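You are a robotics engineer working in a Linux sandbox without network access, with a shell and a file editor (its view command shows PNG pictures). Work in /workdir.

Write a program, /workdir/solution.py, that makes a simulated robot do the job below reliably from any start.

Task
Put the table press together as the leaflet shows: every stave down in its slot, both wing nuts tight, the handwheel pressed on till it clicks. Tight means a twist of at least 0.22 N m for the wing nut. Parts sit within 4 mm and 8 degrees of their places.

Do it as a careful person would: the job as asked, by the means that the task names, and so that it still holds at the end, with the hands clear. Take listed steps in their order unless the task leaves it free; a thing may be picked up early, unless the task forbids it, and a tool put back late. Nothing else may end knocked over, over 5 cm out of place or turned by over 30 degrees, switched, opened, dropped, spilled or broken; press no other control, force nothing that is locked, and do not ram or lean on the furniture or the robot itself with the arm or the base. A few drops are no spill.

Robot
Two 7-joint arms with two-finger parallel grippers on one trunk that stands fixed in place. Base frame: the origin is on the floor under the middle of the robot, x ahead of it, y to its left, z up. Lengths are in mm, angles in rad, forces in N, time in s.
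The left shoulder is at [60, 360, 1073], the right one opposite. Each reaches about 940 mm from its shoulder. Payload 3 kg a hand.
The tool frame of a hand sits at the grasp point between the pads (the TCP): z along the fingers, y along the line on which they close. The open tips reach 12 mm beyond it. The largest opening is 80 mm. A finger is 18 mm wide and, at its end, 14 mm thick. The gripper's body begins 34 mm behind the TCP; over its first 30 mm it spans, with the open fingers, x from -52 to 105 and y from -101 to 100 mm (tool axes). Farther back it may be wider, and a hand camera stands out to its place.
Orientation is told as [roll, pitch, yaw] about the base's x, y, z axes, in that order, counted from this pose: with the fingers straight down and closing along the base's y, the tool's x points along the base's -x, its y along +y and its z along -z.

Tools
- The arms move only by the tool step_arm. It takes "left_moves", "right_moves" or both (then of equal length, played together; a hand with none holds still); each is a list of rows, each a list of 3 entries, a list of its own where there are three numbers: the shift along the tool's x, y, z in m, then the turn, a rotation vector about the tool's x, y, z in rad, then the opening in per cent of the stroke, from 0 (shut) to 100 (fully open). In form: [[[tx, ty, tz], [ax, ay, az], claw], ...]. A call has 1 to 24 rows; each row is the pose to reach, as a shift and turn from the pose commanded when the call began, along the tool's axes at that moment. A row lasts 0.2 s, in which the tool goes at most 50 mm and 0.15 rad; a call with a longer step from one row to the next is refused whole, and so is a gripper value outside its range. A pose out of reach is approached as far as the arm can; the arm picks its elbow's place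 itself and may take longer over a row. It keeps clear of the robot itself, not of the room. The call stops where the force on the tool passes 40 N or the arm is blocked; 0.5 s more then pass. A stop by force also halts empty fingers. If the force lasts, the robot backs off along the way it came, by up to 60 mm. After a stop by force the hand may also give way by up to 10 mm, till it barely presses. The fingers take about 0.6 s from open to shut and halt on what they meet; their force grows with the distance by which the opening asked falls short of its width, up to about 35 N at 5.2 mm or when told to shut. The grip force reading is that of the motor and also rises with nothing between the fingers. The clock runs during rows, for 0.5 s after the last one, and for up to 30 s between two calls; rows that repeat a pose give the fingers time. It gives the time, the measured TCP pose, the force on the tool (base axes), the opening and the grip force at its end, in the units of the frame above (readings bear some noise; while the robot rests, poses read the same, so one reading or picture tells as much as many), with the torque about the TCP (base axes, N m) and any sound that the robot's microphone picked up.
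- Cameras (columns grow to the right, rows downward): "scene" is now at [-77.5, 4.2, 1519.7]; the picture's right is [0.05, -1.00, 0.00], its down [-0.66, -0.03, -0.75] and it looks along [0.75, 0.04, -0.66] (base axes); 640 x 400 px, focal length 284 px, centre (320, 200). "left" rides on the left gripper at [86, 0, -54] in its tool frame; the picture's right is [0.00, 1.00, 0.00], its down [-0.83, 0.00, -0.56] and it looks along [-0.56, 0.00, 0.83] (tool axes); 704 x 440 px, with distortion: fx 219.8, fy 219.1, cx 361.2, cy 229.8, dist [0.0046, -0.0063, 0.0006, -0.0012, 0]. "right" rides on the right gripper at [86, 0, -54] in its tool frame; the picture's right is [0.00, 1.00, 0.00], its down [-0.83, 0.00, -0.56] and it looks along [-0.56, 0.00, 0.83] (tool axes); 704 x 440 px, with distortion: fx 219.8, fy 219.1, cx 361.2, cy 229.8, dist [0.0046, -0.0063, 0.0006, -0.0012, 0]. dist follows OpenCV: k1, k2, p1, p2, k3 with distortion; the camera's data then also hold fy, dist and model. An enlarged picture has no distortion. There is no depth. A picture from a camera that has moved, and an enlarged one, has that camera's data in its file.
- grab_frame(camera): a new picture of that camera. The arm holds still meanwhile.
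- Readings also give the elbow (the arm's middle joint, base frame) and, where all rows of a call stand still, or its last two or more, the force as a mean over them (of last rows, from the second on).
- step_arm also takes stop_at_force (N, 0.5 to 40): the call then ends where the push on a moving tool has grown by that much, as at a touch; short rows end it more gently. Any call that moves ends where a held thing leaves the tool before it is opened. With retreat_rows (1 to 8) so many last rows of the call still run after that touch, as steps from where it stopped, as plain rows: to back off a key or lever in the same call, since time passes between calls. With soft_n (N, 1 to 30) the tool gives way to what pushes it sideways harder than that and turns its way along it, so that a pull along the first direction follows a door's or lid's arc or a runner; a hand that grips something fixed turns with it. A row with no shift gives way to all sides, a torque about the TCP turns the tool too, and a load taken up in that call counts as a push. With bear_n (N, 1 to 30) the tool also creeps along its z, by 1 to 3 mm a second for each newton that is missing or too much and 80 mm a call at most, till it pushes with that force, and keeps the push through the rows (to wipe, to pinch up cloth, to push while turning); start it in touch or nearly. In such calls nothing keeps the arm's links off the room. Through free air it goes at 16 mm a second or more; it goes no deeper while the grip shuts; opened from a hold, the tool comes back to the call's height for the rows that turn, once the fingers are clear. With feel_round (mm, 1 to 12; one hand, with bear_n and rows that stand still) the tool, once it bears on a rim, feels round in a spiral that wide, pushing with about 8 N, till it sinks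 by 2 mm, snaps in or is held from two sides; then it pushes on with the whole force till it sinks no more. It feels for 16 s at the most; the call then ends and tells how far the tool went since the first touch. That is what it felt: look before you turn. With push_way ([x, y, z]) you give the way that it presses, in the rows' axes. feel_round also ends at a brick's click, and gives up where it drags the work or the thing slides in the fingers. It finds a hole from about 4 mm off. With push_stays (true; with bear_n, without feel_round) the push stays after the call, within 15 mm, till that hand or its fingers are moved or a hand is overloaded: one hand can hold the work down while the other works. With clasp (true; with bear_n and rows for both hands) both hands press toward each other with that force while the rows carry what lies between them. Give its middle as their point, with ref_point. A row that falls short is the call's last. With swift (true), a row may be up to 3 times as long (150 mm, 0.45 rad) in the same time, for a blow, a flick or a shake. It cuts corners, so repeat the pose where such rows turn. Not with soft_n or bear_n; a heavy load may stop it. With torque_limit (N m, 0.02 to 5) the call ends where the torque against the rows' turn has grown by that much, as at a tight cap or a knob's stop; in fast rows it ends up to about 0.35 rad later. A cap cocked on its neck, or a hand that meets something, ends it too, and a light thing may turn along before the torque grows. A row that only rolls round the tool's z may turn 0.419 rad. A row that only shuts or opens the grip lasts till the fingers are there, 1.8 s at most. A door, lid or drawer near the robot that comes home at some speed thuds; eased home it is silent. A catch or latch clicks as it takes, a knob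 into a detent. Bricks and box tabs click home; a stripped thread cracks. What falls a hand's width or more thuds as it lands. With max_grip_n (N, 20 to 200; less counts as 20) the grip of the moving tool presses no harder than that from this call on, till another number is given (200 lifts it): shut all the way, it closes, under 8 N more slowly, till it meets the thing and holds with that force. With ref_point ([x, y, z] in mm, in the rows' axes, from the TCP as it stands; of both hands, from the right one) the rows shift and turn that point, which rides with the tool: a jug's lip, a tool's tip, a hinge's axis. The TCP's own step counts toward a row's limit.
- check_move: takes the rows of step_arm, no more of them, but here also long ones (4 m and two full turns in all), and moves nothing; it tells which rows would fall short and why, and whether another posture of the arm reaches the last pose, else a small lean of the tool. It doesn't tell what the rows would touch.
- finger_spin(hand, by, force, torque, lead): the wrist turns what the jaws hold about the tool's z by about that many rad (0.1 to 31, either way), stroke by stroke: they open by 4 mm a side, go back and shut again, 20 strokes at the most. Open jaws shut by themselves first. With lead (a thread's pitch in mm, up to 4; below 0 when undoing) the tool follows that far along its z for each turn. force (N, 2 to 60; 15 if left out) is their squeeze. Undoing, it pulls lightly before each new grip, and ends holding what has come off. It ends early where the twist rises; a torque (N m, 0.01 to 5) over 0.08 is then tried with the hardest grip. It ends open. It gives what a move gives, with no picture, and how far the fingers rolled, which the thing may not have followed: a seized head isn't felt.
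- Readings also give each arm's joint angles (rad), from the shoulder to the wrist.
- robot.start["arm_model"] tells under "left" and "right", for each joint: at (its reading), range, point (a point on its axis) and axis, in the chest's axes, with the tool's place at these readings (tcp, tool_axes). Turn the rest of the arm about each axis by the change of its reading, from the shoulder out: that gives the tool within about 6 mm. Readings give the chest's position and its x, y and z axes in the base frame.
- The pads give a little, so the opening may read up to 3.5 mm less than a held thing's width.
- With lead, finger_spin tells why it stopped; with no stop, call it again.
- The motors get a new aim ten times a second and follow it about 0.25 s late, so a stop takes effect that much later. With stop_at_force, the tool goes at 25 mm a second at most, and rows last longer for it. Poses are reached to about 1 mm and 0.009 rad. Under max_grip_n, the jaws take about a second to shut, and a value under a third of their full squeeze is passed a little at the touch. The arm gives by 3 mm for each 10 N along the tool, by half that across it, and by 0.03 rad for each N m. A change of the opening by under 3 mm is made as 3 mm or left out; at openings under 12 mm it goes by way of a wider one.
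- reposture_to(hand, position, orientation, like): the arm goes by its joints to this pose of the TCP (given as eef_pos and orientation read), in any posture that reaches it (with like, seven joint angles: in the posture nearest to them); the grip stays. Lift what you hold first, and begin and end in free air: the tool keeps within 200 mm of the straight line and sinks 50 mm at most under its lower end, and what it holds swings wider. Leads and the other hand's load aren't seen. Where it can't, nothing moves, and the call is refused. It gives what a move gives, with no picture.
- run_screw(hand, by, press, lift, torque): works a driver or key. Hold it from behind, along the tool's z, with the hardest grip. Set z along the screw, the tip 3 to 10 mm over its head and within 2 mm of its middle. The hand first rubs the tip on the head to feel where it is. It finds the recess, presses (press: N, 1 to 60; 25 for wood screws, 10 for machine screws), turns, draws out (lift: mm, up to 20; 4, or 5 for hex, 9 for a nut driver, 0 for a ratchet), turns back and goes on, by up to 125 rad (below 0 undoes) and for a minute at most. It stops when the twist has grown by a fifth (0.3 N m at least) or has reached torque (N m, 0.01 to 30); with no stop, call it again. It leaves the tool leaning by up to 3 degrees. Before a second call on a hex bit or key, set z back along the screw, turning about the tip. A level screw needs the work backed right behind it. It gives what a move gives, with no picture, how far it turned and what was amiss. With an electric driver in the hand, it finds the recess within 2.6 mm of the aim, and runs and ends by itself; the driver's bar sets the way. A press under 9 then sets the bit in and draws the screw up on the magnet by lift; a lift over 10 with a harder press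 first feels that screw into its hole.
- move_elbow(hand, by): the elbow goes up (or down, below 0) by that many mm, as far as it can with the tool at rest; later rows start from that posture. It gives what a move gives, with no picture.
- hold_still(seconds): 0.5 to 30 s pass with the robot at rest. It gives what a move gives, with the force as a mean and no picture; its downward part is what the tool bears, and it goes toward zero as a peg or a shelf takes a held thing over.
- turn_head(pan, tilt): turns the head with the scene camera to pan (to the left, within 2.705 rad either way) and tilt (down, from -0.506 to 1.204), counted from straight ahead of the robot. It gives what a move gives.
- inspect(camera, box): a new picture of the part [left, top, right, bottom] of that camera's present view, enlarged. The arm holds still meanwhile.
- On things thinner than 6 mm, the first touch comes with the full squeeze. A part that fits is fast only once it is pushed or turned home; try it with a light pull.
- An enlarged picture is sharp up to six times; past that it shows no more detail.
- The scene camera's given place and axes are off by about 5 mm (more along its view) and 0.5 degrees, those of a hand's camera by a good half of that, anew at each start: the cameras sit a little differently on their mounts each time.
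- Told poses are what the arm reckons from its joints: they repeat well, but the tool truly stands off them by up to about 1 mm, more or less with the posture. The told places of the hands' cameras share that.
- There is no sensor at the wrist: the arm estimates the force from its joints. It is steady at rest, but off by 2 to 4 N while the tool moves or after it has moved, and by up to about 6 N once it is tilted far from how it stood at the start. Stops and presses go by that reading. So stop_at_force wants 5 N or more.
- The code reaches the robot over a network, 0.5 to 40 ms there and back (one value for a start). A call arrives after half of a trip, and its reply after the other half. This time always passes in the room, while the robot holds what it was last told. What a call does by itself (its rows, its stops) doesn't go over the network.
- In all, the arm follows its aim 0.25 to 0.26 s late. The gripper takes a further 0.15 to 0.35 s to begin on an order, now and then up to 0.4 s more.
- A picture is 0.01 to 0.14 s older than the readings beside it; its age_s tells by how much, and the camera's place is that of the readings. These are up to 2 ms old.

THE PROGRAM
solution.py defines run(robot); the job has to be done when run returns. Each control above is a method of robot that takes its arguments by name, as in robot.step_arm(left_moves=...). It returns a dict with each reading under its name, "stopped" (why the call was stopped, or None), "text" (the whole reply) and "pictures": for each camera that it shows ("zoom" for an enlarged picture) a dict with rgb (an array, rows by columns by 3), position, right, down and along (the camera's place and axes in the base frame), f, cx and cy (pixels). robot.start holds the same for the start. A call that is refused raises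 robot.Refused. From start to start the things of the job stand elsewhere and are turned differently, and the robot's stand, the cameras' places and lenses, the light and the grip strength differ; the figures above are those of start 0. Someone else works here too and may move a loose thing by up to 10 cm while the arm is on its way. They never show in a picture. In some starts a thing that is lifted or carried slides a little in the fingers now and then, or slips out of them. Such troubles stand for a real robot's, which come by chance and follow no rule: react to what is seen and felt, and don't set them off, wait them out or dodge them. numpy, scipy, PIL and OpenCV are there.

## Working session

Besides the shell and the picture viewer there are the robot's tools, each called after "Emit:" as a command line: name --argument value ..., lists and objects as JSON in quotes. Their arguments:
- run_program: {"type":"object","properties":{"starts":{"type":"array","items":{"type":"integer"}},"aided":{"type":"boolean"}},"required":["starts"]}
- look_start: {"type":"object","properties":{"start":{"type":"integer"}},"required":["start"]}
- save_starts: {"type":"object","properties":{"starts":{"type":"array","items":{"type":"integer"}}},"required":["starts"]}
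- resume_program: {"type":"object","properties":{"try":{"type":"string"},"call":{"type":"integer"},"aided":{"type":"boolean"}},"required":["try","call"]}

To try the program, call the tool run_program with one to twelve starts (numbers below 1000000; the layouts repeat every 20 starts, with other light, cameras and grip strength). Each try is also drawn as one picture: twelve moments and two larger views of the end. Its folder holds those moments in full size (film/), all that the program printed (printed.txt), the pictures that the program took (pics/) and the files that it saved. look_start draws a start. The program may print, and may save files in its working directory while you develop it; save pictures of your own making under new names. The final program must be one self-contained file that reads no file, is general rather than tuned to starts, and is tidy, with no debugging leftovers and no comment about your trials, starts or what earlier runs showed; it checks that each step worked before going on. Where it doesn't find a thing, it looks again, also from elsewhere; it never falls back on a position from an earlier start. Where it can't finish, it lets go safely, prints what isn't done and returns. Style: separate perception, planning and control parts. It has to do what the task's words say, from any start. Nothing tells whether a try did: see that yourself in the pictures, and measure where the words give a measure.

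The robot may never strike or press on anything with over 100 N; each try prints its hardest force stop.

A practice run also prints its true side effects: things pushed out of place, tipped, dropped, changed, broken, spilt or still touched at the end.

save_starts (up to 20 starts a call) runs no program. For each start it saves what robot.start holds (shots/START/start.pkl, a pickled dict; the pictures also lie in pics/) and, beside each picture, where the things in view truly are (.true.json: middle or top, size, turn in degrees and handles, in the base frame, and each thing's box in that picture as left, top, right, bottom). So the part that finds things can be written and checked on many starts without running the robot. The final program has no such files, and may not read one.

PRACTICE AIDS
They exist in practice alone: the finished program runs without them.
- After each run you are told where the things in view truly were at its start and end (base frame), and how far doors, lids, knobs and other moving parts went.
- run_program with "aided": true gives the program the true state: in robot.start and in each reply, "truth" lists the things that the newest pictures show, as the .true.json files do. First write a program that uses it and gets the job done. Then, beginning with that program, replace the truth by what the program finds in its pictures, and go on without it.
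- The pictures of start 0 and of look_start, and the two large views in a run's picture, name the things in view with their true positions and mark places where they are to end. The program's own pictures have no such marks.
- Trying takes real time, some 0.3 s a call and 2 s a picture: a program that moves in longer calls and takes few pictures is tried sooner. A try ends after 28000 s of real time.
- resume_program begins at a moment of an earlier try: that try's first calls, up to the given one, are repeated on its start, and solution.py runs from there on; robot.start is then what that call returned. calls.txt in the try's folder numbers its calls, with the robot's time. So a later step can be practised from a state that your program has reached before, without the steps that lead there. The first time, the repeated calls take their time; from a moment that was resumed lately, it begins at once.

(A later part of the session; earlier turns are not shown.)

```bash
cd /workdir && wc -l src/*.py dev/*.py && cat src/a_geometry.py
```

```text
   453 src/a_geometry.py
   431 src/b_perception.py
   481 src/c_planning.py
   228 src/d_control.py
   355 src/e_job.py
    46 dev/base.py
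    14 dev/build.py
     7 dev/ed.py
    57 dev/hooks.py
    33 dev/layouts.py
    93 dev/log.py
    21 dev/m_base.py
     6 dev/m_base2.py
    38 dev/m_parts.py
    37 dev/m_parts2.py
    18 dev/m_parts3.py
   104 dev/measure.py
    14 dev/mont.py
    15 dev/pecks.py
    10 dev/pics.py
    25 dev/plan_all.py
    21 dev/tools.py
    40 dev/viz.py
    27 dev/x1.py
    24 dev/x10.py
    20 dev/x2.py
    37 dev/x3.py
    38 dev/x4.py
    44 dev/x4lib.py
    35 dev/x5.py
    18 dev/x6.py
    12 dev/x6lib.py
    15 dev/x7.py
    23 dev/x8.py
     9 dev/x9.py
  2849 total
"""Put the table press together as its leaflet shows.

The file has five parts: geometry (poses and models of the parts), perception,
planning, control, and the job itself.  Lengths are in mm, angles in rad.
"""
import math
import re
from dataclasses import dataclass, replace
from functools import cached_property, lru_cache
from itertools import product

import cv2
import numpy as np
from scipy.spatial.distance import cdist
from scipy.spatial.transform import Rotation

# =============================================================================
# Geometry: poses, and models of the parts
# =============================================================================

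TABLE = 740.0
FINGERS_DOWN = np.diag([-1.0, 1.0, -1.0])
UP = np.array([0.0, 0.0, 1.0])
DEG = math.pi / 180
ROUND = 24


def turn(axis, angle):
    return Rotation.from_rotvec(np.eye(3)["xyz".index(axis)] * angle).as_matrix()


def pose(position=(0, 0, 0), rotation=None):
    result = np.eye(4)
    result[:3, 3] = position
    if rotation is not None:
        result[:3, :3] = rotation
    return result


def upright(x=0.0, y=0.0, z=0.0, yaw=0.0):
    return pose((x, y, z), turn("z", yaw))


def tool_pose(position, yaw, tilt=0.0):
    """A tool that closes level; with tilt > 0 its camera's side hangs low."""
    return pose(position, turn("z", yaw) @ turn("y", -tilt) @ FINGERS_DOWN)


def shifted(at, by):
    return pose(at[:3, 3] + by, at[:3, :3])


def raised(at, by):
    return shifted(at, UP * by)


def inverse(at):
    return pose(-at[:3, :3].T @ at[:3, 3], at[:3, :3].T)


def carry(at, points):
    return points @ at[:3, :3].T + at[:3, 3]


def yaw_of(at):
    return math.atan2(at[1, 0], at[0, 0])


def level(at, height=None):
    """The nearest upright pose, at another height if one is given."""
    return upright(*at[:2, 3], at[2, 3] if height is None else height, yaw_of(at))


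def lean_of(at):
    return math.acos(np.clip(at[2, 2], -1, 1))


def angle_between(a, b):
    return Rotation.from_matrix(a[:3, :3].T @ b[:3, :3]).magnitude()


def gap_between(a, b):
    return float(np.linalg.norm(a[:3, 3] - b[:3, 3]))


def wrap(angle, period=2 * math.pi):
    return (angle + period / 2) % period - period / 2


def unit(vectors):
    return vectors / np.maximum(np.linalg.norm(vectors, axis=-1, keepdims=True), 1e-9)


class Shape:
    """What a camera sees of a part (edges, hiding solids) and what a hand can hit (balls).

    An edge point has a place, a direction and a radius: with a radius it stands
    for one side of the outline of a rod around that point.  A solid has a middle,
    half sizes, a yaw and a bore: it is a box, or a tube if its bore is 0 or more.
    """

    def __init__(self, name, symmetry=1):
        self.name, self.symmetry = name, symmetry
        self.edges = np.zeros((0, 7))
        self.solids = np.zeros((0, 8))
        self.balls = np.zeros((0, 4))

    def _add_edges(self, points, directions, rod):
        directions = np.broadcast_to(directions, points.shape)
        for radius in (rod, -rod) if rod else (0.0,):
            self.edges = np.vstack([self.edges, np.c_[points, directions, np.full(len(points), radius)]])

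    def _add_balls(self, points, radius):
        self.balls = np.vstack([self.balls, np.c_[points, np.full(len(points), radius)]])

    def line(self, a, b, count, rod=0.0):
        a, b = np.array(a, float), np.array(b, float)
        self._add_edges(np.linspace(a, b, count + 2)[1:-1], unit(b - a), rod)

    def outline(self, corners, count):
        for a, b in zip(corners, np.roll(corners, -1, 0)):
            self.line(a, b, count)

    def circle(self, centre, radius, count, rod=0.0):
        angles = (np.arange(count) + 0.3) * 2 * math.pi / count
        out = np.c_[np.cos(angles), np.sin(angles), 0 * angles]
        self._add_edges(centre + radius * out, np.cross(UP, out), rod)

    def block(self, centre, half, yaw=0.0, edges=0, pitch=8.0):
        at, half = upright(*centre, yaw), np.array(half, float)
        self.solids = np.vstack([self.solids, np.r_[centre, half, yaw, -1]])
        for k in range(3 if edges else 0):
            for u, v in ((1, 1), (1, -1), (-1, 1), (-1, -1)):
                a, b = (carry(at, np.roll([end, u, v], k) * half) for end in (1, -1))
                self.line(a, b, max(2, round(edges * math.sqrt(half[k] / half.max()))))
        if pitch:
            axes = [np.linspace(-h, h, math.ceil(2 * h / pitch) + 1) for h in half]
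            grid = np.stack(np.meshgrid(*axes), -1).reshape(-1, 3)
            rim = np.isclose(np.abs(grid), half)
            self._add_balls(carry(at, grid[np.isclose(grid[:, 2], half[2]) | (rim.sum(1) > 1)]), 0.0)

    def barrel(self, x, y, radius, low, high, bore=0.0):
        self.solids = np.vstack([self.solids, (x, y, (low + high) / 2, radius, radius, (high - low) / 2, 0, bore)])
        if radius <= 8 and high - low > 2 * radius:
            heights = np.arange(high - radius / 2, low, -5.0)
            self._add_balls(np.c_[np.tile([x, y], (len(heights), 1)), heights], radius)
            return
        rings = [(radius, z) for z in np.linspace(high, low, math.ceil((high - low) / 13) + 1)]
        rings += [(r, high) for r in np.arange(bore, radius - 5, 14.0)]
        for r, z in rings:
            angles = np.linspace(0, 2 * math.pi, math.ceil(r * 0.7) + 1, endpoint=False)
            self._add_balls(np.c_[x + r * np.cos(angles), y + r * np.sin(angles), z + 0 * angles], 0.0)

    def joined(self, parts):
        """A shape of this one with other upright ones, given as (shape, pose)."""
        whole = Shape(self.name, self.symmetry)
        for shape, at in [(self, np.eye(4)), *parts]:
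            edges, solids = shape.edges.copy(), shape.solids.copy()
            edges[:, :3], edges[:, 3:6] = carry(at, edges[:, :3]), edges[:, 3:6] @ at[:3, :3].T
            solids[:, :3], solids[:, 6] = carry(at, solids[:, :3]), solids[:, 6] + yaw_of(at)
            whole.edges, whole.solids = np.vstack([whole.edges, edges]), np.vstack([whole.solids, solids])
        return whole

    def _in_solids(self, points):
        """The points' x, y and z in each solid's own frame, as arrays of points by solids."""
        x, y, z = (points[:, k, None] - self.solids[:, k] for k in range(3))
        cos, sin = np.cos(self.solids[:, 6]), np.sin(self.solids[:, 6])
        return np.stack([cos * x + sin * y, cos * y - sin * x, z])

    def _beyond_solids(self, points):
        """How far the points lie beyond each solid's bounds: two across it, and one in height."""
        local, half, bore = self._in_solids(points), self.solids[:, 3:6].T[:, None], self.solids[:, 7]
        beyond = np.abs(local) - half
        radius = np.hypot(local[0], local[1])
        beyond[0] = np.where(bore < 0, beyond[0], radius - half[0])
        beyond[1] = np.where(bore < 0, beyond[1], np.where(bore > 0, bore - radius, -99))
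        return beyond

    def distance(self, points):
        """How far each point lies outside the nearest solid."""
        beyond = self._beyond_solids(points)
        return (np.sqrt((np.maximum(beyond, 0) ** 2).sum(0)) + np.minimum(beyond.max(0), 0)).min(1)

    def tops(self, points, margin):
        """The height of its top above or below each point, or within a margin of that."""
        over = self._beyond_solids(points)[:2].max(0) < margin
        return np.where(over, self.solids[:, 2] + self.solids[:, 5], -np.inf).max(1)

    @cached_property
    def centre(self):
        volumes = self.solids[:, 3:6].prod(1)
        return volumes @ self.solids[:, :3] / volumes.sum()

    @cached_property
    def radius(self):
        return np.linalg.norm(self.balls[:, :3] - self.centre, axis=1).max()

    def lying(self, rotation):
        """Its pose, turned like this, with its centre over the origin and its lowest point at that height."""
        lowest = (self.balls[:, :3] @ rotation[2] - self.balls[:, 3] * (rotation[2, 2] < 0.9)).min()
        return pose((*-(rotation @ self.centre)[:2], -lowest), rotation)

    def hides(self, points, eye, skin=0.4):
        """Which of the points it hides from the eye."""
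        start, half, bore = self._in_solids(points), self.solids[:, 3:6].T[:, None] - skin, self.solids[:, 7]
        way = self._in_solids(eye[None]) - start + 1e-9
        ends = np.stack([-half - start, half - start]) / way
        enter, leave = ends.min(0), ends.max(0)
        a, b, c = (way[:2] ** 2).sum(0), (start[:2] * way[:2]).sum(0), (start[:2] ** 2).sum(0)

        def within(radius):
            square = b * b - a * (c - radius ** 2)
            root = np.sqrt(np.maximum(square, 0))
            return np.where(square > 0, (-b - root) / a, 9), np.where(square > 0, (root - b) / a, -9)

        first, last = within(half[0])
        enter = np.maximum(np.maximum(enter[2], 0), np.where(bore < 0, enter[:2].max(0), first))
        leave = np.minimum(np.minimum(leave[2], 1), np.where(bore < 0, leave[:2].min(0), last))
        first, last = within(bore + skin)
        return ((leave > enter) & ((bore <= 0) | (first > enter) | (last < leave))).any(1)


# The base is fixed to the table.  Its frame has its origin on the table, and its x points away from the spout.
TABLE_FRONT, TABLE_SIDE = -240.0, 700.0
POST_Y, POST_SHOULDER, STUD_TOP = 102.0, 184.0, 215.0
SLOT_RADIUS, RING_TOP, SLOT_FLOOR, PLATE_FLOOR = 62.5, 52.5, 34.5, 42.3
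STAVE_HALF = np.array([12.5, 4.5, 50.0])
HOOP_LEDGE, BEAM_LOW, BEAM_HIGH, SPINDLE_TOP = 14.0, 26.0, 42.0, 114.0
RACK_FLOOR, RACK_TOP, RACK_PITCH = 8.0, 25.0, 46.0
PEG_TOP, WASHER_HEIGHT, WHEEL_SOCKET, THREAD_LEAD = 20.0, 4.0, 14.0, 1.25


def base_shape():
    shape = Shape("base")
    for k in range(12):
        at = upright(z=RING_TOP, yaw=k * 30 * DEG)
        shape.outline(carry(at, np.array([[57.55, -13, 0], [57.55, 13, 0], [67.45, 13, 0], [67.45, -13, 0]])), 3)
        for r in (54.55, 70.75):
            shape.line(carry(at, np.array([r, -0.268 * r, 0])), carry(at, np.array([r, 0.268 * r, 0])), 4)
        shape.block(carry(at, np.array([62.65, 0, -9])), (8.1, 17, 9), k * 30 * DEG, pitch=18)
    for radius in (88.9, 84.85):
        shape.circle((0, 0, 49.6), radius, 48)
    shape.barrel(0, 0, 88.9, 31, 49.6, bore=84.85)
    shape.barrel(0, 0, 84.85, 31, SLOT_FLOOR)
    shape.barrel(0, 0, 53, SLOT_FLOOR, PLATE_FLOOR)
    shape.block((-103, 0, 37), (17, 11, 6))
    for y in (-POST_Y, POST_Y):
        shape.circle((0, y, 49.6), 14, 16)
        shape.barrel(0, y, 14, 0, 49.6)
        shape.block((0, 1.2 * y, 2), (9, 10, 2), pitch=10)
        shape.line((0, y, 50), (0, y, POST_SHOULDER), 12, rod=8)
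        shape.circle((0, y, POST_SHOULDER), 8, 12)
        shape.barrel(0, y, 8, 40, POST_SHOULDER)
        shape.line((0, y, POST_SHOULDER), (0, y, STUD_TOP - 1), 6, rod=3.9)
        shape.circle((0, y, STUD_TOP), 3, 10)
        shape.barrel(0, y, 4, POST_SHOULDER, STUD_TOP - 1)
    return shape


def stave_shape():
    shape = Shape("stave", 2)
    shape.block((0, 0, 50), STAVE_HALF, pitch=9)
    x, y, z = STAVE_HALF - 1.2
    for u in (-1, 1):
        for v in (-1, 1):
            shape.line((u * x, v * y, 50 - z), (u * x, v * y, 50 + z), 10, rod=1.2)
            shape.line((-x, u * y, 50 + v * z), (x, u * y, 50 + v * z), 5, rod=1.2)
            shape.line((u * x, -y, 50 + v * z), (u * x, y, 50 + v * z), 6, rod=1.2)
    return shape


RACK_PLACES = [upright(RACK_PITCH * i, RACK_PITCH * j, RACK_FLOOR)
               for i in (-1, 0, 1) for j in (-1.5, -0.5, 0.5, 1.5)]


def rack_shape():
    shape = Shape("rack")
    shape.block((0, 0, RACK_TOP / 2), (66.6, 95, RACK_TOP / 2), edges=14, pitch=14)
    mouth = np.array([[-13, -5, 0], [13, -5, 0], [13, 5, 0], [-13, 5, 0]])
    for place in RACK_PLACES:
        shape.outline(carry(level(place, RACK_TOP), mouth), 2)
    return shape


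def plate_shape():
    shape = Shape("strainer plate", ROUND)
    shape.circle((0, 0, 10), 53.2, 56)
    shape.circle((0, 0, 10), 9, 14)
    shape.circle((0, 0, 26), 9, 14)
    shape.circle((0, 0, 28), 7, 12)
    shape.line((0, 0, 10), (0, 0, 26), 5, rod=9)
    shape.barrel(0, 0, 53.2, 0, 10)
    shape.barrel(0, 0, 9, 10, 26)
    return shape


def hoop_shape():
    shape = Shape("hoop", ROUND)
    for radius, z in ((75.2, 31), (75.2, 0), (60.3, 17)):
        shape.circle((0, 0, z), radius, 56)
    shape.barrel(0, 0, 75.2, 0, 31, bore=73.5)
    shape.barrel(0, 0, 74, HOOP_LEDGE, 17, bore=60.3)
    return shape


def head_shape():
    shape = Shape("press head", 2)
    shape.block((0, 0, (BEAM_LOW + BEAM_HIGH) / 2), (14, 117.9, (BEAM_HIGH - BEAM_LOW) / 2), edges=20)
    for y in (-POST_Y, POST_Y):
        shape.circle((0, y, BEAM_HIGH), 4.6, 12)
    shape.circle((0, 0, 10), 52, 32)
    shape.barrel(0, 0, 52, 0, 10)
    shape.circle((0, 0, 56), 15, 16)
    shape.barrel(0, 0, 15, BEAM_HIGH, 56)
    shape.barrel(0, 0, 6.5, 56, 100)
    shape.line((0, 0, 100), (0, 0, 113), 5, rod=5)
    shape.circle((0, 0, SPINDLE_TOP), 3.8, 8)
    shape.barrel(0, 0, 5, 100, SPINDLE_TOP - 1)
    return shape


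def board_shape():
    shape = Shape("board")
    shape.block((0, 0, 6), (64.7, 61.5, 6), edges=14, pitch=20)
    return shape


def washer_shape():
    shape = Shape("washer", ROUND)
    for radius, z, count in ((13, WASHER_HEIGHT, 32), (13, 0, 32), (5.1, WASHER_HEIGHT, 16)):
        shape.circle((0, 0, z), radius, count)
    shape.barrel(0, 0, 13, 0, WASHER_HEIGHT, bore=4.5)
    return shape


def nut_shape():
    """The wings lie along x."""
    shape = Shape("wing nut", 2)
    for radius, z, count in ((9, 12, 20), (9, 0, 20), (5.1, 12, 16)):
        shape.circle((0, 0, z), radius, count)
    shape.line((0, 0, 0), (0, 0, 12), 4, rod=9)
    shape.barrel(0, 0, 9, 0, 12)
    wing = np.array([[9, 2.9], [16.8, 6.2], [23.1, 14.6], [21.3, 22.6], [14.8, 22.6], [9, 13]])
    for side in (-1, 1):
        for y in (-1.7, 1.7):
            corners = np.c_[side * wing[:, 0], np.full(len(wing), y), wing[:, 1]]
            for a, b in zip(corners, corners[1:]):
                shape.line(a, b, 3)
        shape.block((side * 14, 0, 11), (5, 1.7, 4), pitch=0)
        shape.block((side * 18, 0, 17.5), (3.5, 1.7, 5), pitch=5)
    return shape


def wheel_shape():
    shape = Shape("handwheel", 6)
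    shape.circle((0, 0, 6.2), 40, 40, rod=4.8)
    shape.barrel(0, 0, 43, 3, 9.5, bore=37)
    shape.circle((0, 0, 30), 10.9, 16)
    shape.line((0, 0, 12), (0, 0, 28), 6, rod=13.1)
    shape.barrel(0, 0, 13, 0, 28)
    for k in range(6):
        at = upright(z=6.8, yaw=k * 60 * DEG)
        shape.line(carry(at, np.array([15, 0, 0])), carry(at, np.array([34, 0, 0])), 3, rod=2.8)
    return shape


def leaflet_shape():
    shape = Shape("leaflet")
    shape.outline(np.array([[0, -212, 2], [0, 212, 2], [147, 212, 268], [147, -212, 268]]), 24)
    for z in range(20, 270, 40):
        shape.block((0.55 * z + 8, 0, z - 10), (6, 210, 10), pitch=30)
    return shape


def pads_shape():
    """The edges of the black pads on the wide open fingers, in the tool's frame."""
    shape = Shape("pads")
    for y in (-1, 1):
        shape.line((9, 49.3 * y, -3), (9, 49.3 * y, 10), 8)
        shape.line((-8, 48.55 * y, -3.85), (8, 48.55 * y, -3.85), 8)
        shape.line((-9, 41.5 * y, -3.85), (-9, 47.5 * y, -3.85), 6)
        shape.line((9, 42.5 * y, 10.85), (9, 48.3 * y, 10.85), 6)
        shape.block((0, 44.5 * y, 3.5), (8, 3.5, 6.5), pitch=0)
    return shape


BASE, STAVE, RACK, PLATE, HOOP = base_shape(), stave_shape(), rack_shape(), plate_shape(), hoop_shape()
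HEAD, BOARD, WASHER, NUT, WHEEL = head_shape(), board_shape(), washer_shape(), nut_shape(), wheel_shape()
LEAFLET, PADS = leaflet_shape(), pads_shape()

STOCK = {
    RACK: [(STAVE, place) for place in RACK_PLACES],
    BOARD: [(part, upright(x, y, PEG_TOP, 90 * DEG)) for part, x in ((WASHER, -35), (NUT, 35)) for y in (32, -32)],
}


def slot_place(bearing):
    """A stave's pose in the slot at this bearing (degrees, 0 is opposite the spout)."""
    return upright(yaw=bearing * DEG) @ upright(SLOT_RADIUS, 0, SLOT_FLOOR, 90 * DEG)


@dataclass(eq=False)
class Thing:
    """A shape at a pose; it may sit in a holder, stand for several things seen as one, or have gone astray."""
    shape: Shape
    at: np.ndarray
    holder: "Thing" = None
    includes: tuple = ()
    astray: bool = False

    @property
    def place(self):
        return self.at[:3, 3]

    @property
    def centre(self):
        return carry(self.at, self.shape.centre)

    def balls(self):
        return np.c_[carry(self.at, self.shape.balls[:, :3]), self.shape.balls[:, 3]]

    def surroundings(self, margin):
        points = carry(self.at, self.shape.edges[:, :3])
        return np.vstack([points + step for step in np.vstack([np.eye(3), -np.eye(3)]) * margin])


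@lru_cache(maxsize=None)
def hand_shape(opening):
    """The gripper with the arm's last link, in the tool's frame."""
    boxes = [
        ((-20, -102, -52), (20, 102, -34)),         # the body, in three tiers
        ((-25, -104, -72), (25, 104, -52)),
        ((-32, -104, -102), (32, 104, -72)),
        ((-52, -17, -82), (-19, 17, -40)),          # the box on its back
        ((20, -6, -100), (80, 6, -66)),             # the camera's stalk
        ((76, -13, -84), (107, 13, -48)),           # the camera
        ((-40, -105, -148), (40, 105, -102)),       # cable and handle
        ((-45, -45, -255), (45, 45, -102)),         # the last link
    ]
    for x, inner, outer, back, front in ((9, 0, 14, -8, 12), (9.5, 6, 21, -16, -8), (10.5, 13, 25, -34, -16)):
        near, far = opening / 2 + inner, opening / 2 + outer
        boxes += [((-x, near, back), (x, far, front)), ((-x, -far, back), (x, -near, front))]
    shape = Shape("hand")
    for low, high in np.array(boxes, float):
        shape.block((low + high) / 2, (high - low) / 2, pitch=500)
    return shape


@lru_cache(maxsize=None)
def fingers_shape(opening):
    shape = Shape("fingers")
    shape.solids = hand_shape(opening).solids[-6:] + (0, 0, 0, 1, 1, 1, 0, 0)
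    return shape
```

```bash
cd /workdir && cat src/b_perception.py
```

```text
# =============================================================================
# Perception: models are laid over enlarged pictures, edge on edge
# =============================================================================

CAMERA_IN_TOOL = pose((86, 0, -54), Rotation.from_matrix(
    np.c_[(0, 1, 0), (-0.8268, 0, -0.5625), (-0.5625, 0, 0.8268)]).as_matrix())
ANGLE_BINS = 8


def camera_pose(picture):
    axes = np.c_[picture["right"], picture["down"], picture["along"]]
    return pose(picture["position"], Rotation.from_matrix(axes).as_matrix())


def direction_bins(runs):
    return np.round(np.arctan2(runs[..., 1], runs[..., 0]) * ANGLE_BINS / math.pi).astype(int) % ANGLE_BINS


class View:
    """A picture, the place of its camera, and the things that may hide others in it."""

    def __init__(self, picture, mount, screens):
        self.told = camera_pose(picture)
        self.at = self.told @ mount
        self.focal = picture["f"]
        self.centre = np.array([picture["cx"], picture["cy"]]) - 0.5
        self.image = cv2.GaussianBlur(picture["rgb"].astype(np.float32), (0, 0), 1.0)
        self.size = np.array(self.image.shape[1::-1])
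        self.screens = screens
        self.spreads = {}

    def project(self, points):
        local = (points - self.at[:3, 3]) @ self.at[:3, :3]
        return local[..., :2] / np.maximum(local[..., 2:], 1.0) * self.focal + self.centre

    def holds(self, pixels, border=4):
        return ((pixels > border) & (pixels < self.size - border)).all(-1)

    def pixels_per_mm(self, point):
        return self.focal / max((point - self.at[:3, 3]) @ self.at[:3, 2], 1.0)

    def unhidden(self, points, things):
        eye = self.at[:3, 3]
        free = np.ones(len(points), bool)
        for thing in things:
            back = inverse(thing.at)
            free &= ~thing.shape.hides(carry(back, points), carry(back, eye))
        return free

    def screens_of(self, thing):
        return [other for other in self.screens if not other.astray and other not in (thing, *thing.includes)]

    def edges_of(self, thing, at, alone=False):
        """Points and directions of the edges that the camera would see with the thing at this pose."""
        points, ways, rods = np.split(thing.shape.edges, [3, 6], 1)
        points, ways = carry(at, points), ways @ at[:3, :3].T
        points = points + rods * unit(np.cross(ways, points - self.at[:3, 3]))
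        keep = self.holds(self.project(points)) | alone
        points, ways = points[keep], ways[keep]
        keep = self.unhidden(points, [Thing(thing.shape, at)] + ([] if alone else self.screens_of(thing)))
        return points[keep], ways[keep]

    @cached_property
    def slopes(self):
        """For each of several directions, how clearly an edge runs that way at each pixel."""
        dx, dy = (cv2.Sobel(self.image, cv2.CV_32F, k, 1 - k) / 4 for k in (1, 0))
        xx, yy, xy = (dx * dx).sum(2), (dy * dy).sum(2), (dx * dy).sum(2)
        power = np.hypot(xx - yy, 2 * xy) + 1e-6
        clear = power / (power + self.faint ** 2 * 4)
        angles = np.arange(ANGLE_BINS) * 2 * math.pi / ANGLE_BINS
        return [clear * np.maximum(((yy - xx) * math.cos(a) - 2 * xy * math.sin(a)) / power, 0) ** 3
                for a in angles]

    def overlook(self, things):
        """Wipes out the slopes that these things account for."""
        for thing in things:
            points, ways = self.edges_of(thing, thing.at)
            strokes = self.project(points[:, None] + ways[:, None] * [[-6], [6]])
            bins = direction_bins(strokes[:, 1] - strokes[:, 0])
            width = int(np.clip(2.6 * self.pixels_per_mm(thing.place), 3, 15))
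            for k, slope in enumerate(self.slopes):
                alike = strokes[np.abs(wrap(bins - k, ANGLE_BINS)) <= 1]
                cv2.polylines(slope, list(alike.round().astype(np.int32)), False, 0, width)
        self.spreads = {}

    @cached_property
    def faint(self):
        """The step in colour over two pixels below which an edge is lost in the grain."""
        steps = np.linalg.norm(self.image[::3, 2::3] - self.image[::3, :-2:3], axis=2)
        return max(1.5, 2.0 * float(np.percentile(steps, 35)))

    def likeness(self, pixels, runs, reach, shown=1.0):
        """For sets of pixels: how clearly edges run these ways within reach of them."""
        size = 2 * int(reach) + 1
        if size not in self.spreads:
            disc = cv2.getStructuringElement(cv2.MORPH_ELLIPSE, (size, size))
            maps = np.stack([cv2.blur(cv2.dilate(m.astype(np.float32), disc), (size, size)) for m in self.slopes])
            self.spreads = dict(list(self.spreads.items())[-2:])
            self.spreads[size] = np.pad(maps - 0.5 * maps.mean(0), ((0, 0), (1, 1), (1, 1)))
        spots = np.clip(np.round(pixels).astype(int) + 1, 0, self.size + 1)
        return (self.spreads[size][direction_bins(runs), spots[..., 1], spots[..., 0]] * shown).mean(-1)

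    def scores(self, thing, at, shifts, step, bare=None):
        """How well the thing fits the picture after each of these shifts, which lie a step apart."""
        points, ways = self.edges_of(thing, at, alone=True)
        every = math.ceil(len(points) / 90)
        points, ways = points[::every], ways[::every]
        pixels = self.project(points + shifts[:, None])
        spots = np.clip(pixels, 0, self.size).astype(int) // 4
        return self.likeness(pixels, self.project(points + ways) - self.project(points),
                             0.5 * step * min(self.pixels_per_mm(at[:3, 3]), 12),
                             1.0 if bare is None else bare[spots[..., 1], spots[..., 0]])

    def on_table(self, pixels):
        rays = np.c_[(pixels - self.centre) / self.focal, np.ones(len(pixels))] @ self.at[:3, :3].T
        return self.at[:3, 3] + rays * (TABLE - self.at[2, 3]) / np.minimum(rays[:, 2:], -1e-3)

    def bare(self, things, every=4):
        """A small picture that tells where none of these things is seen."""
        grid = np.stack(np.meshgrid(*(np.arange(0, n + every, every) for n in self.size)), -1)
        free = self.unhidden(self.on_table(grid.reshape(-1, 2)), things).reshape(grid.shape[:2])
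        return cv2.erode(free.astype(np.uint8), np.ones((3, 3), np.uint8))

    def nearest_edges(self, pixels, along, reach):
        """How far to the side of each pixel the likeliest edge lies, and how strong that is."""
        across = np.c_[-along[:, 1], along[:, 0]]
        steps = np.arange(-math.ceil(reach) - 1, math.ceil(reach) + 1.1, 0.5)
        profile = 0
        for k in (-2, 0, 2):
            spots = (pixels + k * along)[:, None] + steps[:, None] * across[:, None]
            profile += cv2.remap(self.image, spots.astype(np.float32), None, cv2.INTER_LINEAR,
                                 borderMode=cv2.BORDER_REPLICATE) / 3
        rise = np.linalg.norm(profile[:, 2:] - profile[:, :-2], axis=2)
        before, here, after, steps = rise[:, :-2], rise[:, 1:-1], rise[:, 2:], steps[2:-2]
        peaks = (here >= after) & (here > before) & (here > self.faint / 2)
        merit = peaks * np.sqrt(here) * np.exp(-0.5 * (steps / (0.6 * reach)) ** 2)
        best = np.arange(len(pixels)), merit.argmax(1)
        bend = np.minimum(before[best] - 2 * here[best] + after[best], -1e-6)
        offset = steps[best[1]] + np.clip(0.25 * (before[best] - after[best]) / bend, -0.5, 0.5)
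        return offset, here[best] * peaks[best] / self.faint


@dataclass
class Match:
    """A pose found for a thing; support is the share of its visible edge points that the picture bears out."""
    at: np.ndarray
    support: float = 0.0
    count: int = 0
    strain: float = 0.0


def moved(at, twist, frame):
    """The pose after a shift twist[:3] and a turn twist[3:], both in the given frame."""
    return frame @ pose(twist[:3], Rotation.from_rotvec(twist[3:]).as_matrix()) @ inverse(frame) @ at


def sweep(views, thing, frame, middle, spans, keep):
    """Tries a grid of twists around the middle one; gives the best few and the grid's half steps."""
    at = moved(thing.at, middle, frame)
    sights = [(view, *view.edges_of(thing, at)) for view in views]
    sights = [sight for sight in sights if len(sight[1]) >= 8]
    if not sights:
        return [middle], np.zeros(6)
    arms = carry(inverse(frame), np.vstack([sight[1] for sight in sights])) - middle[:3]
    levers = np.r_[1, 1, 1, np.sqrt((arms ** 2).sum(1).mean() - (arms ** 2).mean(0))]
    step = 0.8
    while np.prod(2 * np.round(spans * levers / step) + 1) > 5000:
        step *= 1.15
    counts = np.round(spans * levers / step).astype(int)
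    axes = [np.arange(-n, n + 1) * step / lever for n, lever in zip(counts, levers)]
    twists = middle + np.stack(np.meshgrid(*axes), -1).reshape(-1, 6)
    turns = frame[:3, :3] @ Rotation.from_rotvec(twists[:, 3:]).as_matrix()
    scores, best = 0, []
    for view, points, ways in sights:
        strokes = np.stack([points, points + ways])[:, ::math.ceil(len(points) / 160)]
        first, second = (view.project(ends @ turns.transpose(0, 2, 1) + carry(frame, twists[:, None, :3]))
                         for ends in carry(inverse(frame) @ thing.at @ inverse(at), strokes))
        reach = 0.5 * step * view.pixels_per_mm(points.mean(0))
        scores += view.likeness(first, second - first, reach) * len(points) / len(arms)
    while len(best) < keep and scores.max() > -1:
        best.append(twists[scores.argmax()])
        scores[(np.abs(twists - best[-1]) * levers).max(1) < 2.5 * step] = -1
    return best, np.where(counts > 0, step / levers, 0) * (step > 1.6)


def edge_equations(view, thing, at, frame, reach_mm):
    """Edge offsets in pixels, their weights, and how they change with twists of the thing and the camera."""
    points, ways = view.edges_of(thing, at)
    if len(points) < 6:
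        return np.zeros(0), np.zeros(0), np.zeros((0, 12))
    pixels = view.project(points)
    along = unit(view.project(points + ways) - pixels)
    reach = np.clip(reach_mm * view.pixels_per_mm(points.mean(0)), 2.0, 24.0)
    offsets, strength = view.nearest_edges(pixels, along, reach)
    weights = np.minimum(strength / 3, 1) / (1 + (offsets / (0.35 * reach)) ** 2) ** 2
    seen = carry(inverse(view.at), points)
    across = np.c_[-along[:, 1], along[:, 0]]
    pull = np.c_[across, -(across * seen[:, :2]).sum(1) / seen[:, 2]] * view.focal / seen[:, 2:]
    push = pull @ view.at[:3, :3].T @ frame[:3, :3]
    slopes = np.c_[push, np.cross(carry(inverse(frame), points), push), -pull, -np.cross(seen, pull)]
    return offsets, weights, slopes


def refine(views, thing, frame, twist, spans, reaches=(2.0, 1.5, 1.2, 0.9, 0.7, 0.7)):
    """Draws the model's edges onto the pictures', against springs that hold it to the expected pose."""
    def equations(reach):
        at, pivot = moved(thing.at, twist, frame), shifted(frame, frame[:3, :3] @ twist[:3])
        return map(np.concatenate, zip(*(edge_equations(view, thing, at, pivot, reach) for view in views)))

    springs = np.diag((2 / spans) ** 2)
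    for offsets, weights, slopes in map(equations, reaches):
        scaled = slopes[:, :6].T * weights / 4
        twist = twist + np.linalg.solve(scaled @ slopes[:, :6] + springs, scaled @ offsets - springs @ twist)
    _, weights, _ = equations(1.6)
    support = float(np.mean(np.minimum(weights / 0.5, 1))) if len(weights) else 0.0
    return Match(moved(thing.at, twist, frame), support, len(weights), float(((twist / spans) ** 2).sum()))


def match(views, thing, spans, frame=None, keep=3):
    """Finds the thing within these spans (3 shifts, 3 turns, in its own or the given frame) of its pose."""
    frame = thing.at if frame is None else frame
    spans = np.array(spans, float)
    starts, finer = sweep(views, thing, frame, np.zeros(6), spans, keep)
    while finer.any():
        found = [sweep(views, thing, frame, start, finer, 1) for start in starts]
        starts, finer = [f[0][0] for f in found], found[0][1]
    matches = [refine(views, thing, frame, start, spans) for start in [np.zeros(6)] + starts]
    return max(matches, key=lambda m: (m.support - 0.04 * m.strain) * min(m.count, 0.8 * matches[0].count + 1))


def match_held(view, thing, tool):
    """The pose of a part in the fingers: where it was, unless the picture clearly shows that it has slid."""
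    if thing.shape is STAVE and abs(thing.at[:3, 1] @ tool[:3, 1]) > 0.7:
        # Seen edge on, a stave shows how far it has slid along its length, and little else.
        frame, spans = pose(tool[:3, 3], thing.at[:3, :3]), np.array([0.3, 1.0, 1.0, 0.02, 0.003, 0.01])
        found, *slid = (refine([view], Thing(STAVE, thing.at @ upright(z=-by), includes=(thing,)), frame, np.zeros(6),
                               spans, (1.2, 0.9, 0.7, 0.7)) for by in (0, *np.arange(-9, 28, 1.5)))
        slid = max(slid, key=lambda m: (m.support - 0.5) * m.count)
        return slid if slid.support > found.support + 0.1 else found
    spin, swing = 0.01 if thing.shape.symmetry == ROUND else 0.08, min(12 / thing.shape.radius, 0.4)
    found = match([view], thing, (3, 0.7, 3, 0.025, 0.06, spin), tool)
    for spans in ((14, 1, 20, 0.03, 0.35, spin), (5, 2, 7, swing, swing, swing)):
        slid = match([view], thing, spans, tool) if found.support < 0.8 else found
        found = slid if slid.support > found.support + 0.1 else found
    return found


def rests_of(shape, turns, *lies):
    """The poses in which a shape may rest on a level top: upright, or laid over by these rotations."""
    return [upright(yaw=yaw * DEG) @ (np.eye(4) if lie is None else shape.lying(lie))
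            for lie in lies for yaw in turns]


RESTS = {shape.name: rests_of(shape, turns, None) for shape, turns in (
    (BASE, range(-15, 16, 5)), (RACK, range(-50, 51, 5)), (BOARD, range(-54, 55, 6)), (LEAFLET, range(-24, 25, 2)),
    (PLATE, [0]), (HOOP, [0]), (WASHER, [0]), (WHEEL, range(0, 60, 15)), (HEAD, range(0, 180, 5)),
    (NUT, range(0, 180, 15)), (STAVE, range(0, 180, 15)))}
RESTS[STAVE.name] += rests_of(STAVE, range(0, 180, 5), turn("x", 90 * DEG), turn("y", 90 * DEG))
RESTS[NUT.name] += rests_of(NUT, range(0, 360, 15), turn("x", 90 * DEG), turn("x", 124 * DEG))


def tiles_of(area, size):
    """The middles of the tiles, at most so wide, that cover an area; and the tiles' half sizes."""
    marks = [np.linspace(a, b, 2 * math.ceil((b - a) / size) + 1) for a, b in area]
    return [np.array([x, y, TABLE]) for x, y in product(*(m[1::2] for m in marks))], [m[1] - m[0] for m in marks]


def search(view, thing, area, step=6.0):
    """Scores the places on an area of the bare table for a thing; gives the best of each tile and rest."""
    bare = view.bare(view.screens_of(thing))
    middles, halves = tiles_of(area, 130)
    shifts = np.stack(np.meshgrid(*(np.arange(-half, half, step) for half in halves), 0), -1).reshape(-1, 3)
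    for middle, rest in product(middles, RESTS[thing.shape.name]):
        scale = view.pixels_per_mm(middle)
        if scale < 12 and view.holds(view.project(middle), -60 * scale):
            scores = view.scores(thing, shifted(rest, middle), shifts, step, bare)
            yield scores.max(), shifted(rest, middle + shifts[scores.argmax()]), [view]


def distinct(hits, thing, count, apart):
    """The best few hits that differ from one another, each as a thing at that pose and its views."""
    chosen = []
    for _, at, views in sorted(hits, key=lambda hit: -hit[0]):
        guess = Thing(thing.shape, at, includes=(thing, *thing.includes))
        if all(np.linalg.norm(guess.centre - other.centre) + 3 * apart * angle_between(at, other.at) > apart
               for other, _ in chosen):
            chosen.append((guess, views))
        if len(chosen) == count:
            break
    return chosen


def find(thing, looks):
    """Matches, the best first, for a thing that may be anywhere on the areas that these views show."""
    hits = [hit for view, area in looks for hit in search(view, thing, area)]
    matches = [match(views, guess, (7, 7, 2, 0.01, 0.01, 0.1), pose(guess.centre), keep=1)
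               for guess, views in distinct(hits, thing, 6, 20)]
    return sorted([Match(thing.at), *matches], key=lambda m: -m.support * m.count ** 0.5)


TIPS = Rotation.from_rotvec([np.zeros(3)] + [
    angle * DEG * turn("z", heading * DEG)[:, 0] for angle in (6, 12, 20, 30, 42, 56, 70) for heading in range(0, 360, 45)
]).as_matrix()


def landings(shape, things, middle, half, step):
    """How a part may lie on a tile with the things on it: at each spot, tipped so that its centre is lowest.

    Gives poses with the part's centre at the origin, each with the places for that centre.
    """
    count = math.ceil((half + shape.radius) / step) + 1
    marks = np.arange(-count, count + 1) * step
    grid = np.stack(np.meshgrid(marks, marks, 0, indexing="ij"), -1).reshape(-1, 3)
    relief = np.max([np.full(len(grid), TABLE)] + [
        thing.place[2] + thing.shape.tops(carry(inverse(level(thing.at)), middle + grid), step / 2) for thing in things], 0)
    spots = np.flatnonzero(np.abs(grid).max(1) <= half)
    balls = shape.balls[::math.ceil(len(shape.balls) / 130)]
    for rest in RESTS[shape.name]:
        heading = turn("z", math.atan2(*(rest[1::-1, 2] + 0.01 * rest[1::-1, 0])))
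        rotations = heading @ TIPS @ heading.T @ rest[:3, :3]
        heights = np.array([
            (relief[spots[:, None] + np.round(arms[:, :2] / step).astype(int) @ (len(marks), 1)]
             - arms[:, 2] + balls[:, 3]).max(1) for arms in (balls[:, :3] - shape.centre) @ rotations.transpose(0, 2, 1)])
        lowest = (heights + 0.3 * (np.arange(len(TIPS)) > 0)[:, None]).argmin(0)
        flat = TABLE + carry(rest, shape.centre)[2]
        for k, height, kept in [(k, heights[k], lowest == k) for k in np.unique(lowest)] + [
                (0, np.full(len(spots), flat), (lowest > 0) | (heights[0] > flat + 2))]:
            if kept.any():
                yield pose(-rotations[k] @ shape.centre, rotations[k]), np.c_[(middle + grid[spots])[:, :2], height][kept]


def find_fallen(thing, views, area, likely, step=4.0):
    """The best match for a part that may lie anyhow on an area or on the things there, or at a likely pose."""
    known, hits = views[0].screens_of(thing), []
    for view in views:
        view.overlook(known)
    middles, halves = tiles_of(area, 100)
    for middle in middles:
        for at, places in landings(thing.shape, known, middle, max(halves), step):
            usual = np.median(places, 0)
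            scores = sum(view.scores(thing, shifted(at, usual), places - usual, step) for view in views)
            hits.append((scores.max(), shifted(at, places[scores.argmax()]), views))
    swing = min(7 / thing.shape.radius, 0.35)
    guesses = distinct(hits, thing, 14, 12) + distinct([(0, at, views) for at in likely], thing, len(likely), 3)
    matches = [match(views, guess, (4, 4, 5, swing, swing, swing), pose(guess.centre), keep=1) for guess, _ in guesses]

    def merit(found):
        sights = [(view, *view.edges_of(thing, found.at)) for view in views]
        return sum(len(points) * view.likeness(view.project(points), view.project(points + ways) - view.project(points),
                                               0.8 * view.pixels_per_mm(points[0]))
                   for view, points, ways in sights if len(points)) / math.sqrt(found.count + 1) * found.support

    return max(matches, key=merit)


def calibrate(views, thing, close_up):
    """The pose of a fixed thing that a hand's camera saw in several views, and how that camera sits on its mount.

    The close-up shows the hand's own pads.  The unknowns are twists: of the thing, of the mount,
    and for each view a small one for the arm's own error.
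    """
    pads = Thing(PADS, close_up.told @ inverse(CAMERA_IN_TOOL))
    close_up.screens = []
    shift = (pads.at - match([close_up], pads, (8, 8, 8, 0.001, 0.001, 0.001)).at)[:3, 3] @ close_up.told[:3, :3]
    mount, wobbles = np.r_[shift, 0, 0, 0], np.zeros((len(views), 6))
    for view in views:
        view.at = view.told @ pose(shift)
    at = match(views[:1], thing, (36, 36, 3, 0.01, 0.01, 0.06)).at
    starts = [match([view], replace(thing, at=at), (7, 7, 4, 0.01, 0.01, 0.04)).at for view in views]
    springs = np.diag(np.r_[[10.0] * 3, 0.002, 0.002, 0.1, [3.0] * 3, [0.005] * 3,
                            np.tile([0.3] * 3 + [0.0007] * 3, len(views))] ** -2.0)
    for reach in (None, 1.5, 1.0, 0.7, 0.7, 0.7):
        close_up.at = moved(close_up.told, mount, close_up.told)
        offsets, weights, slopes = edge_equations(close_up, pads, pads.at, pads.at, 0.7)
        blocks = [(offsets, weights / 4, np.pad(slopes[:, 6:], ((0, 0), (6, wobbles.size))))]
        for k, view in enumerate(views):
            view.at = moved(view.told, mount + wobbles[k], view.told)
            offsets, weights, slopes = edge_equations(view, thing, at if reach else starts[k], at, reach or 0.7)
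            if not reach:
                gap = inverse(at) @ starts[k]
                offsets = offsets + slopes[:, :6] @ np.r_[gap[:3, 3], Rotation.from_matrix(gap[:3, :3]).as_rotvec()]
            blocks.append((offsets, weights, np.c_[slopes, np.kron(np.eye(len(views))[k], slopes[:, 6:])]))
        offsets, weights, slopes = map(np.concatenate, zip(*blocks))
        strain = np.r_[0, 0, 0, Rotation.from_matrix(at[:3, :3]).as_rotvec()[:2], 0, mount, wobbles.ravel()]
        scaled = slopes.T * weights / 4
        step = np.linalg.solve(scaled @ slopes + springs, scaled @ offsets - springs @ strain)
        at, mount, wobbles = moved(at, step[:6], at), mount + step[6:12], wobbles + step[12:].reshape(-1, 6)
    return at, moved(np.eye(4), mount, np.eye(4))


class Bench:
    """What stands on the table, as it was last seen."""

    def __init__(self):
        self.things = []

    def all(self, shape):
        return [thing for thing in self.things if thing.shape is shape]

    def one(self, shape):
        return self.all(shape)[0]

    @property
    def base(self):
        return self.one(BASE)

    def loose(self):
        return [thing for thing in self.things if not thing.holder and thing.shape not in (BASE, LEAFLET)]

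    def held_by(self, holder):
        return [thing for thing in self.things if thing.holder is holder]

    def add(self, shape, at):
        holder = Thing(shape, at)
        self.things += [holder] + [Thing(part, at @ place, holder) for part, place in STOCK.get(shape, ())]

    def put(self, thing, at):
        """Notes a thing's new pose; what it holds goes along."""
        change = at @ inverse(thing.at)
        for other in [thing, *self.held_by(thing)]:
            other.at = change @ other.at

    def whole(self, thing):
        """A rack or board together with the parts on it; any other thing by itself."""
        if thing.shape not in STOCK:
            return thing
        parts = self.held_by(thing)
        shape = thing.shape.joined([(part.shape, inverse(thing.at) @ part.at) for part in parts])
        return Thing(shape, thing.at, includes=(thing, *parts))
```

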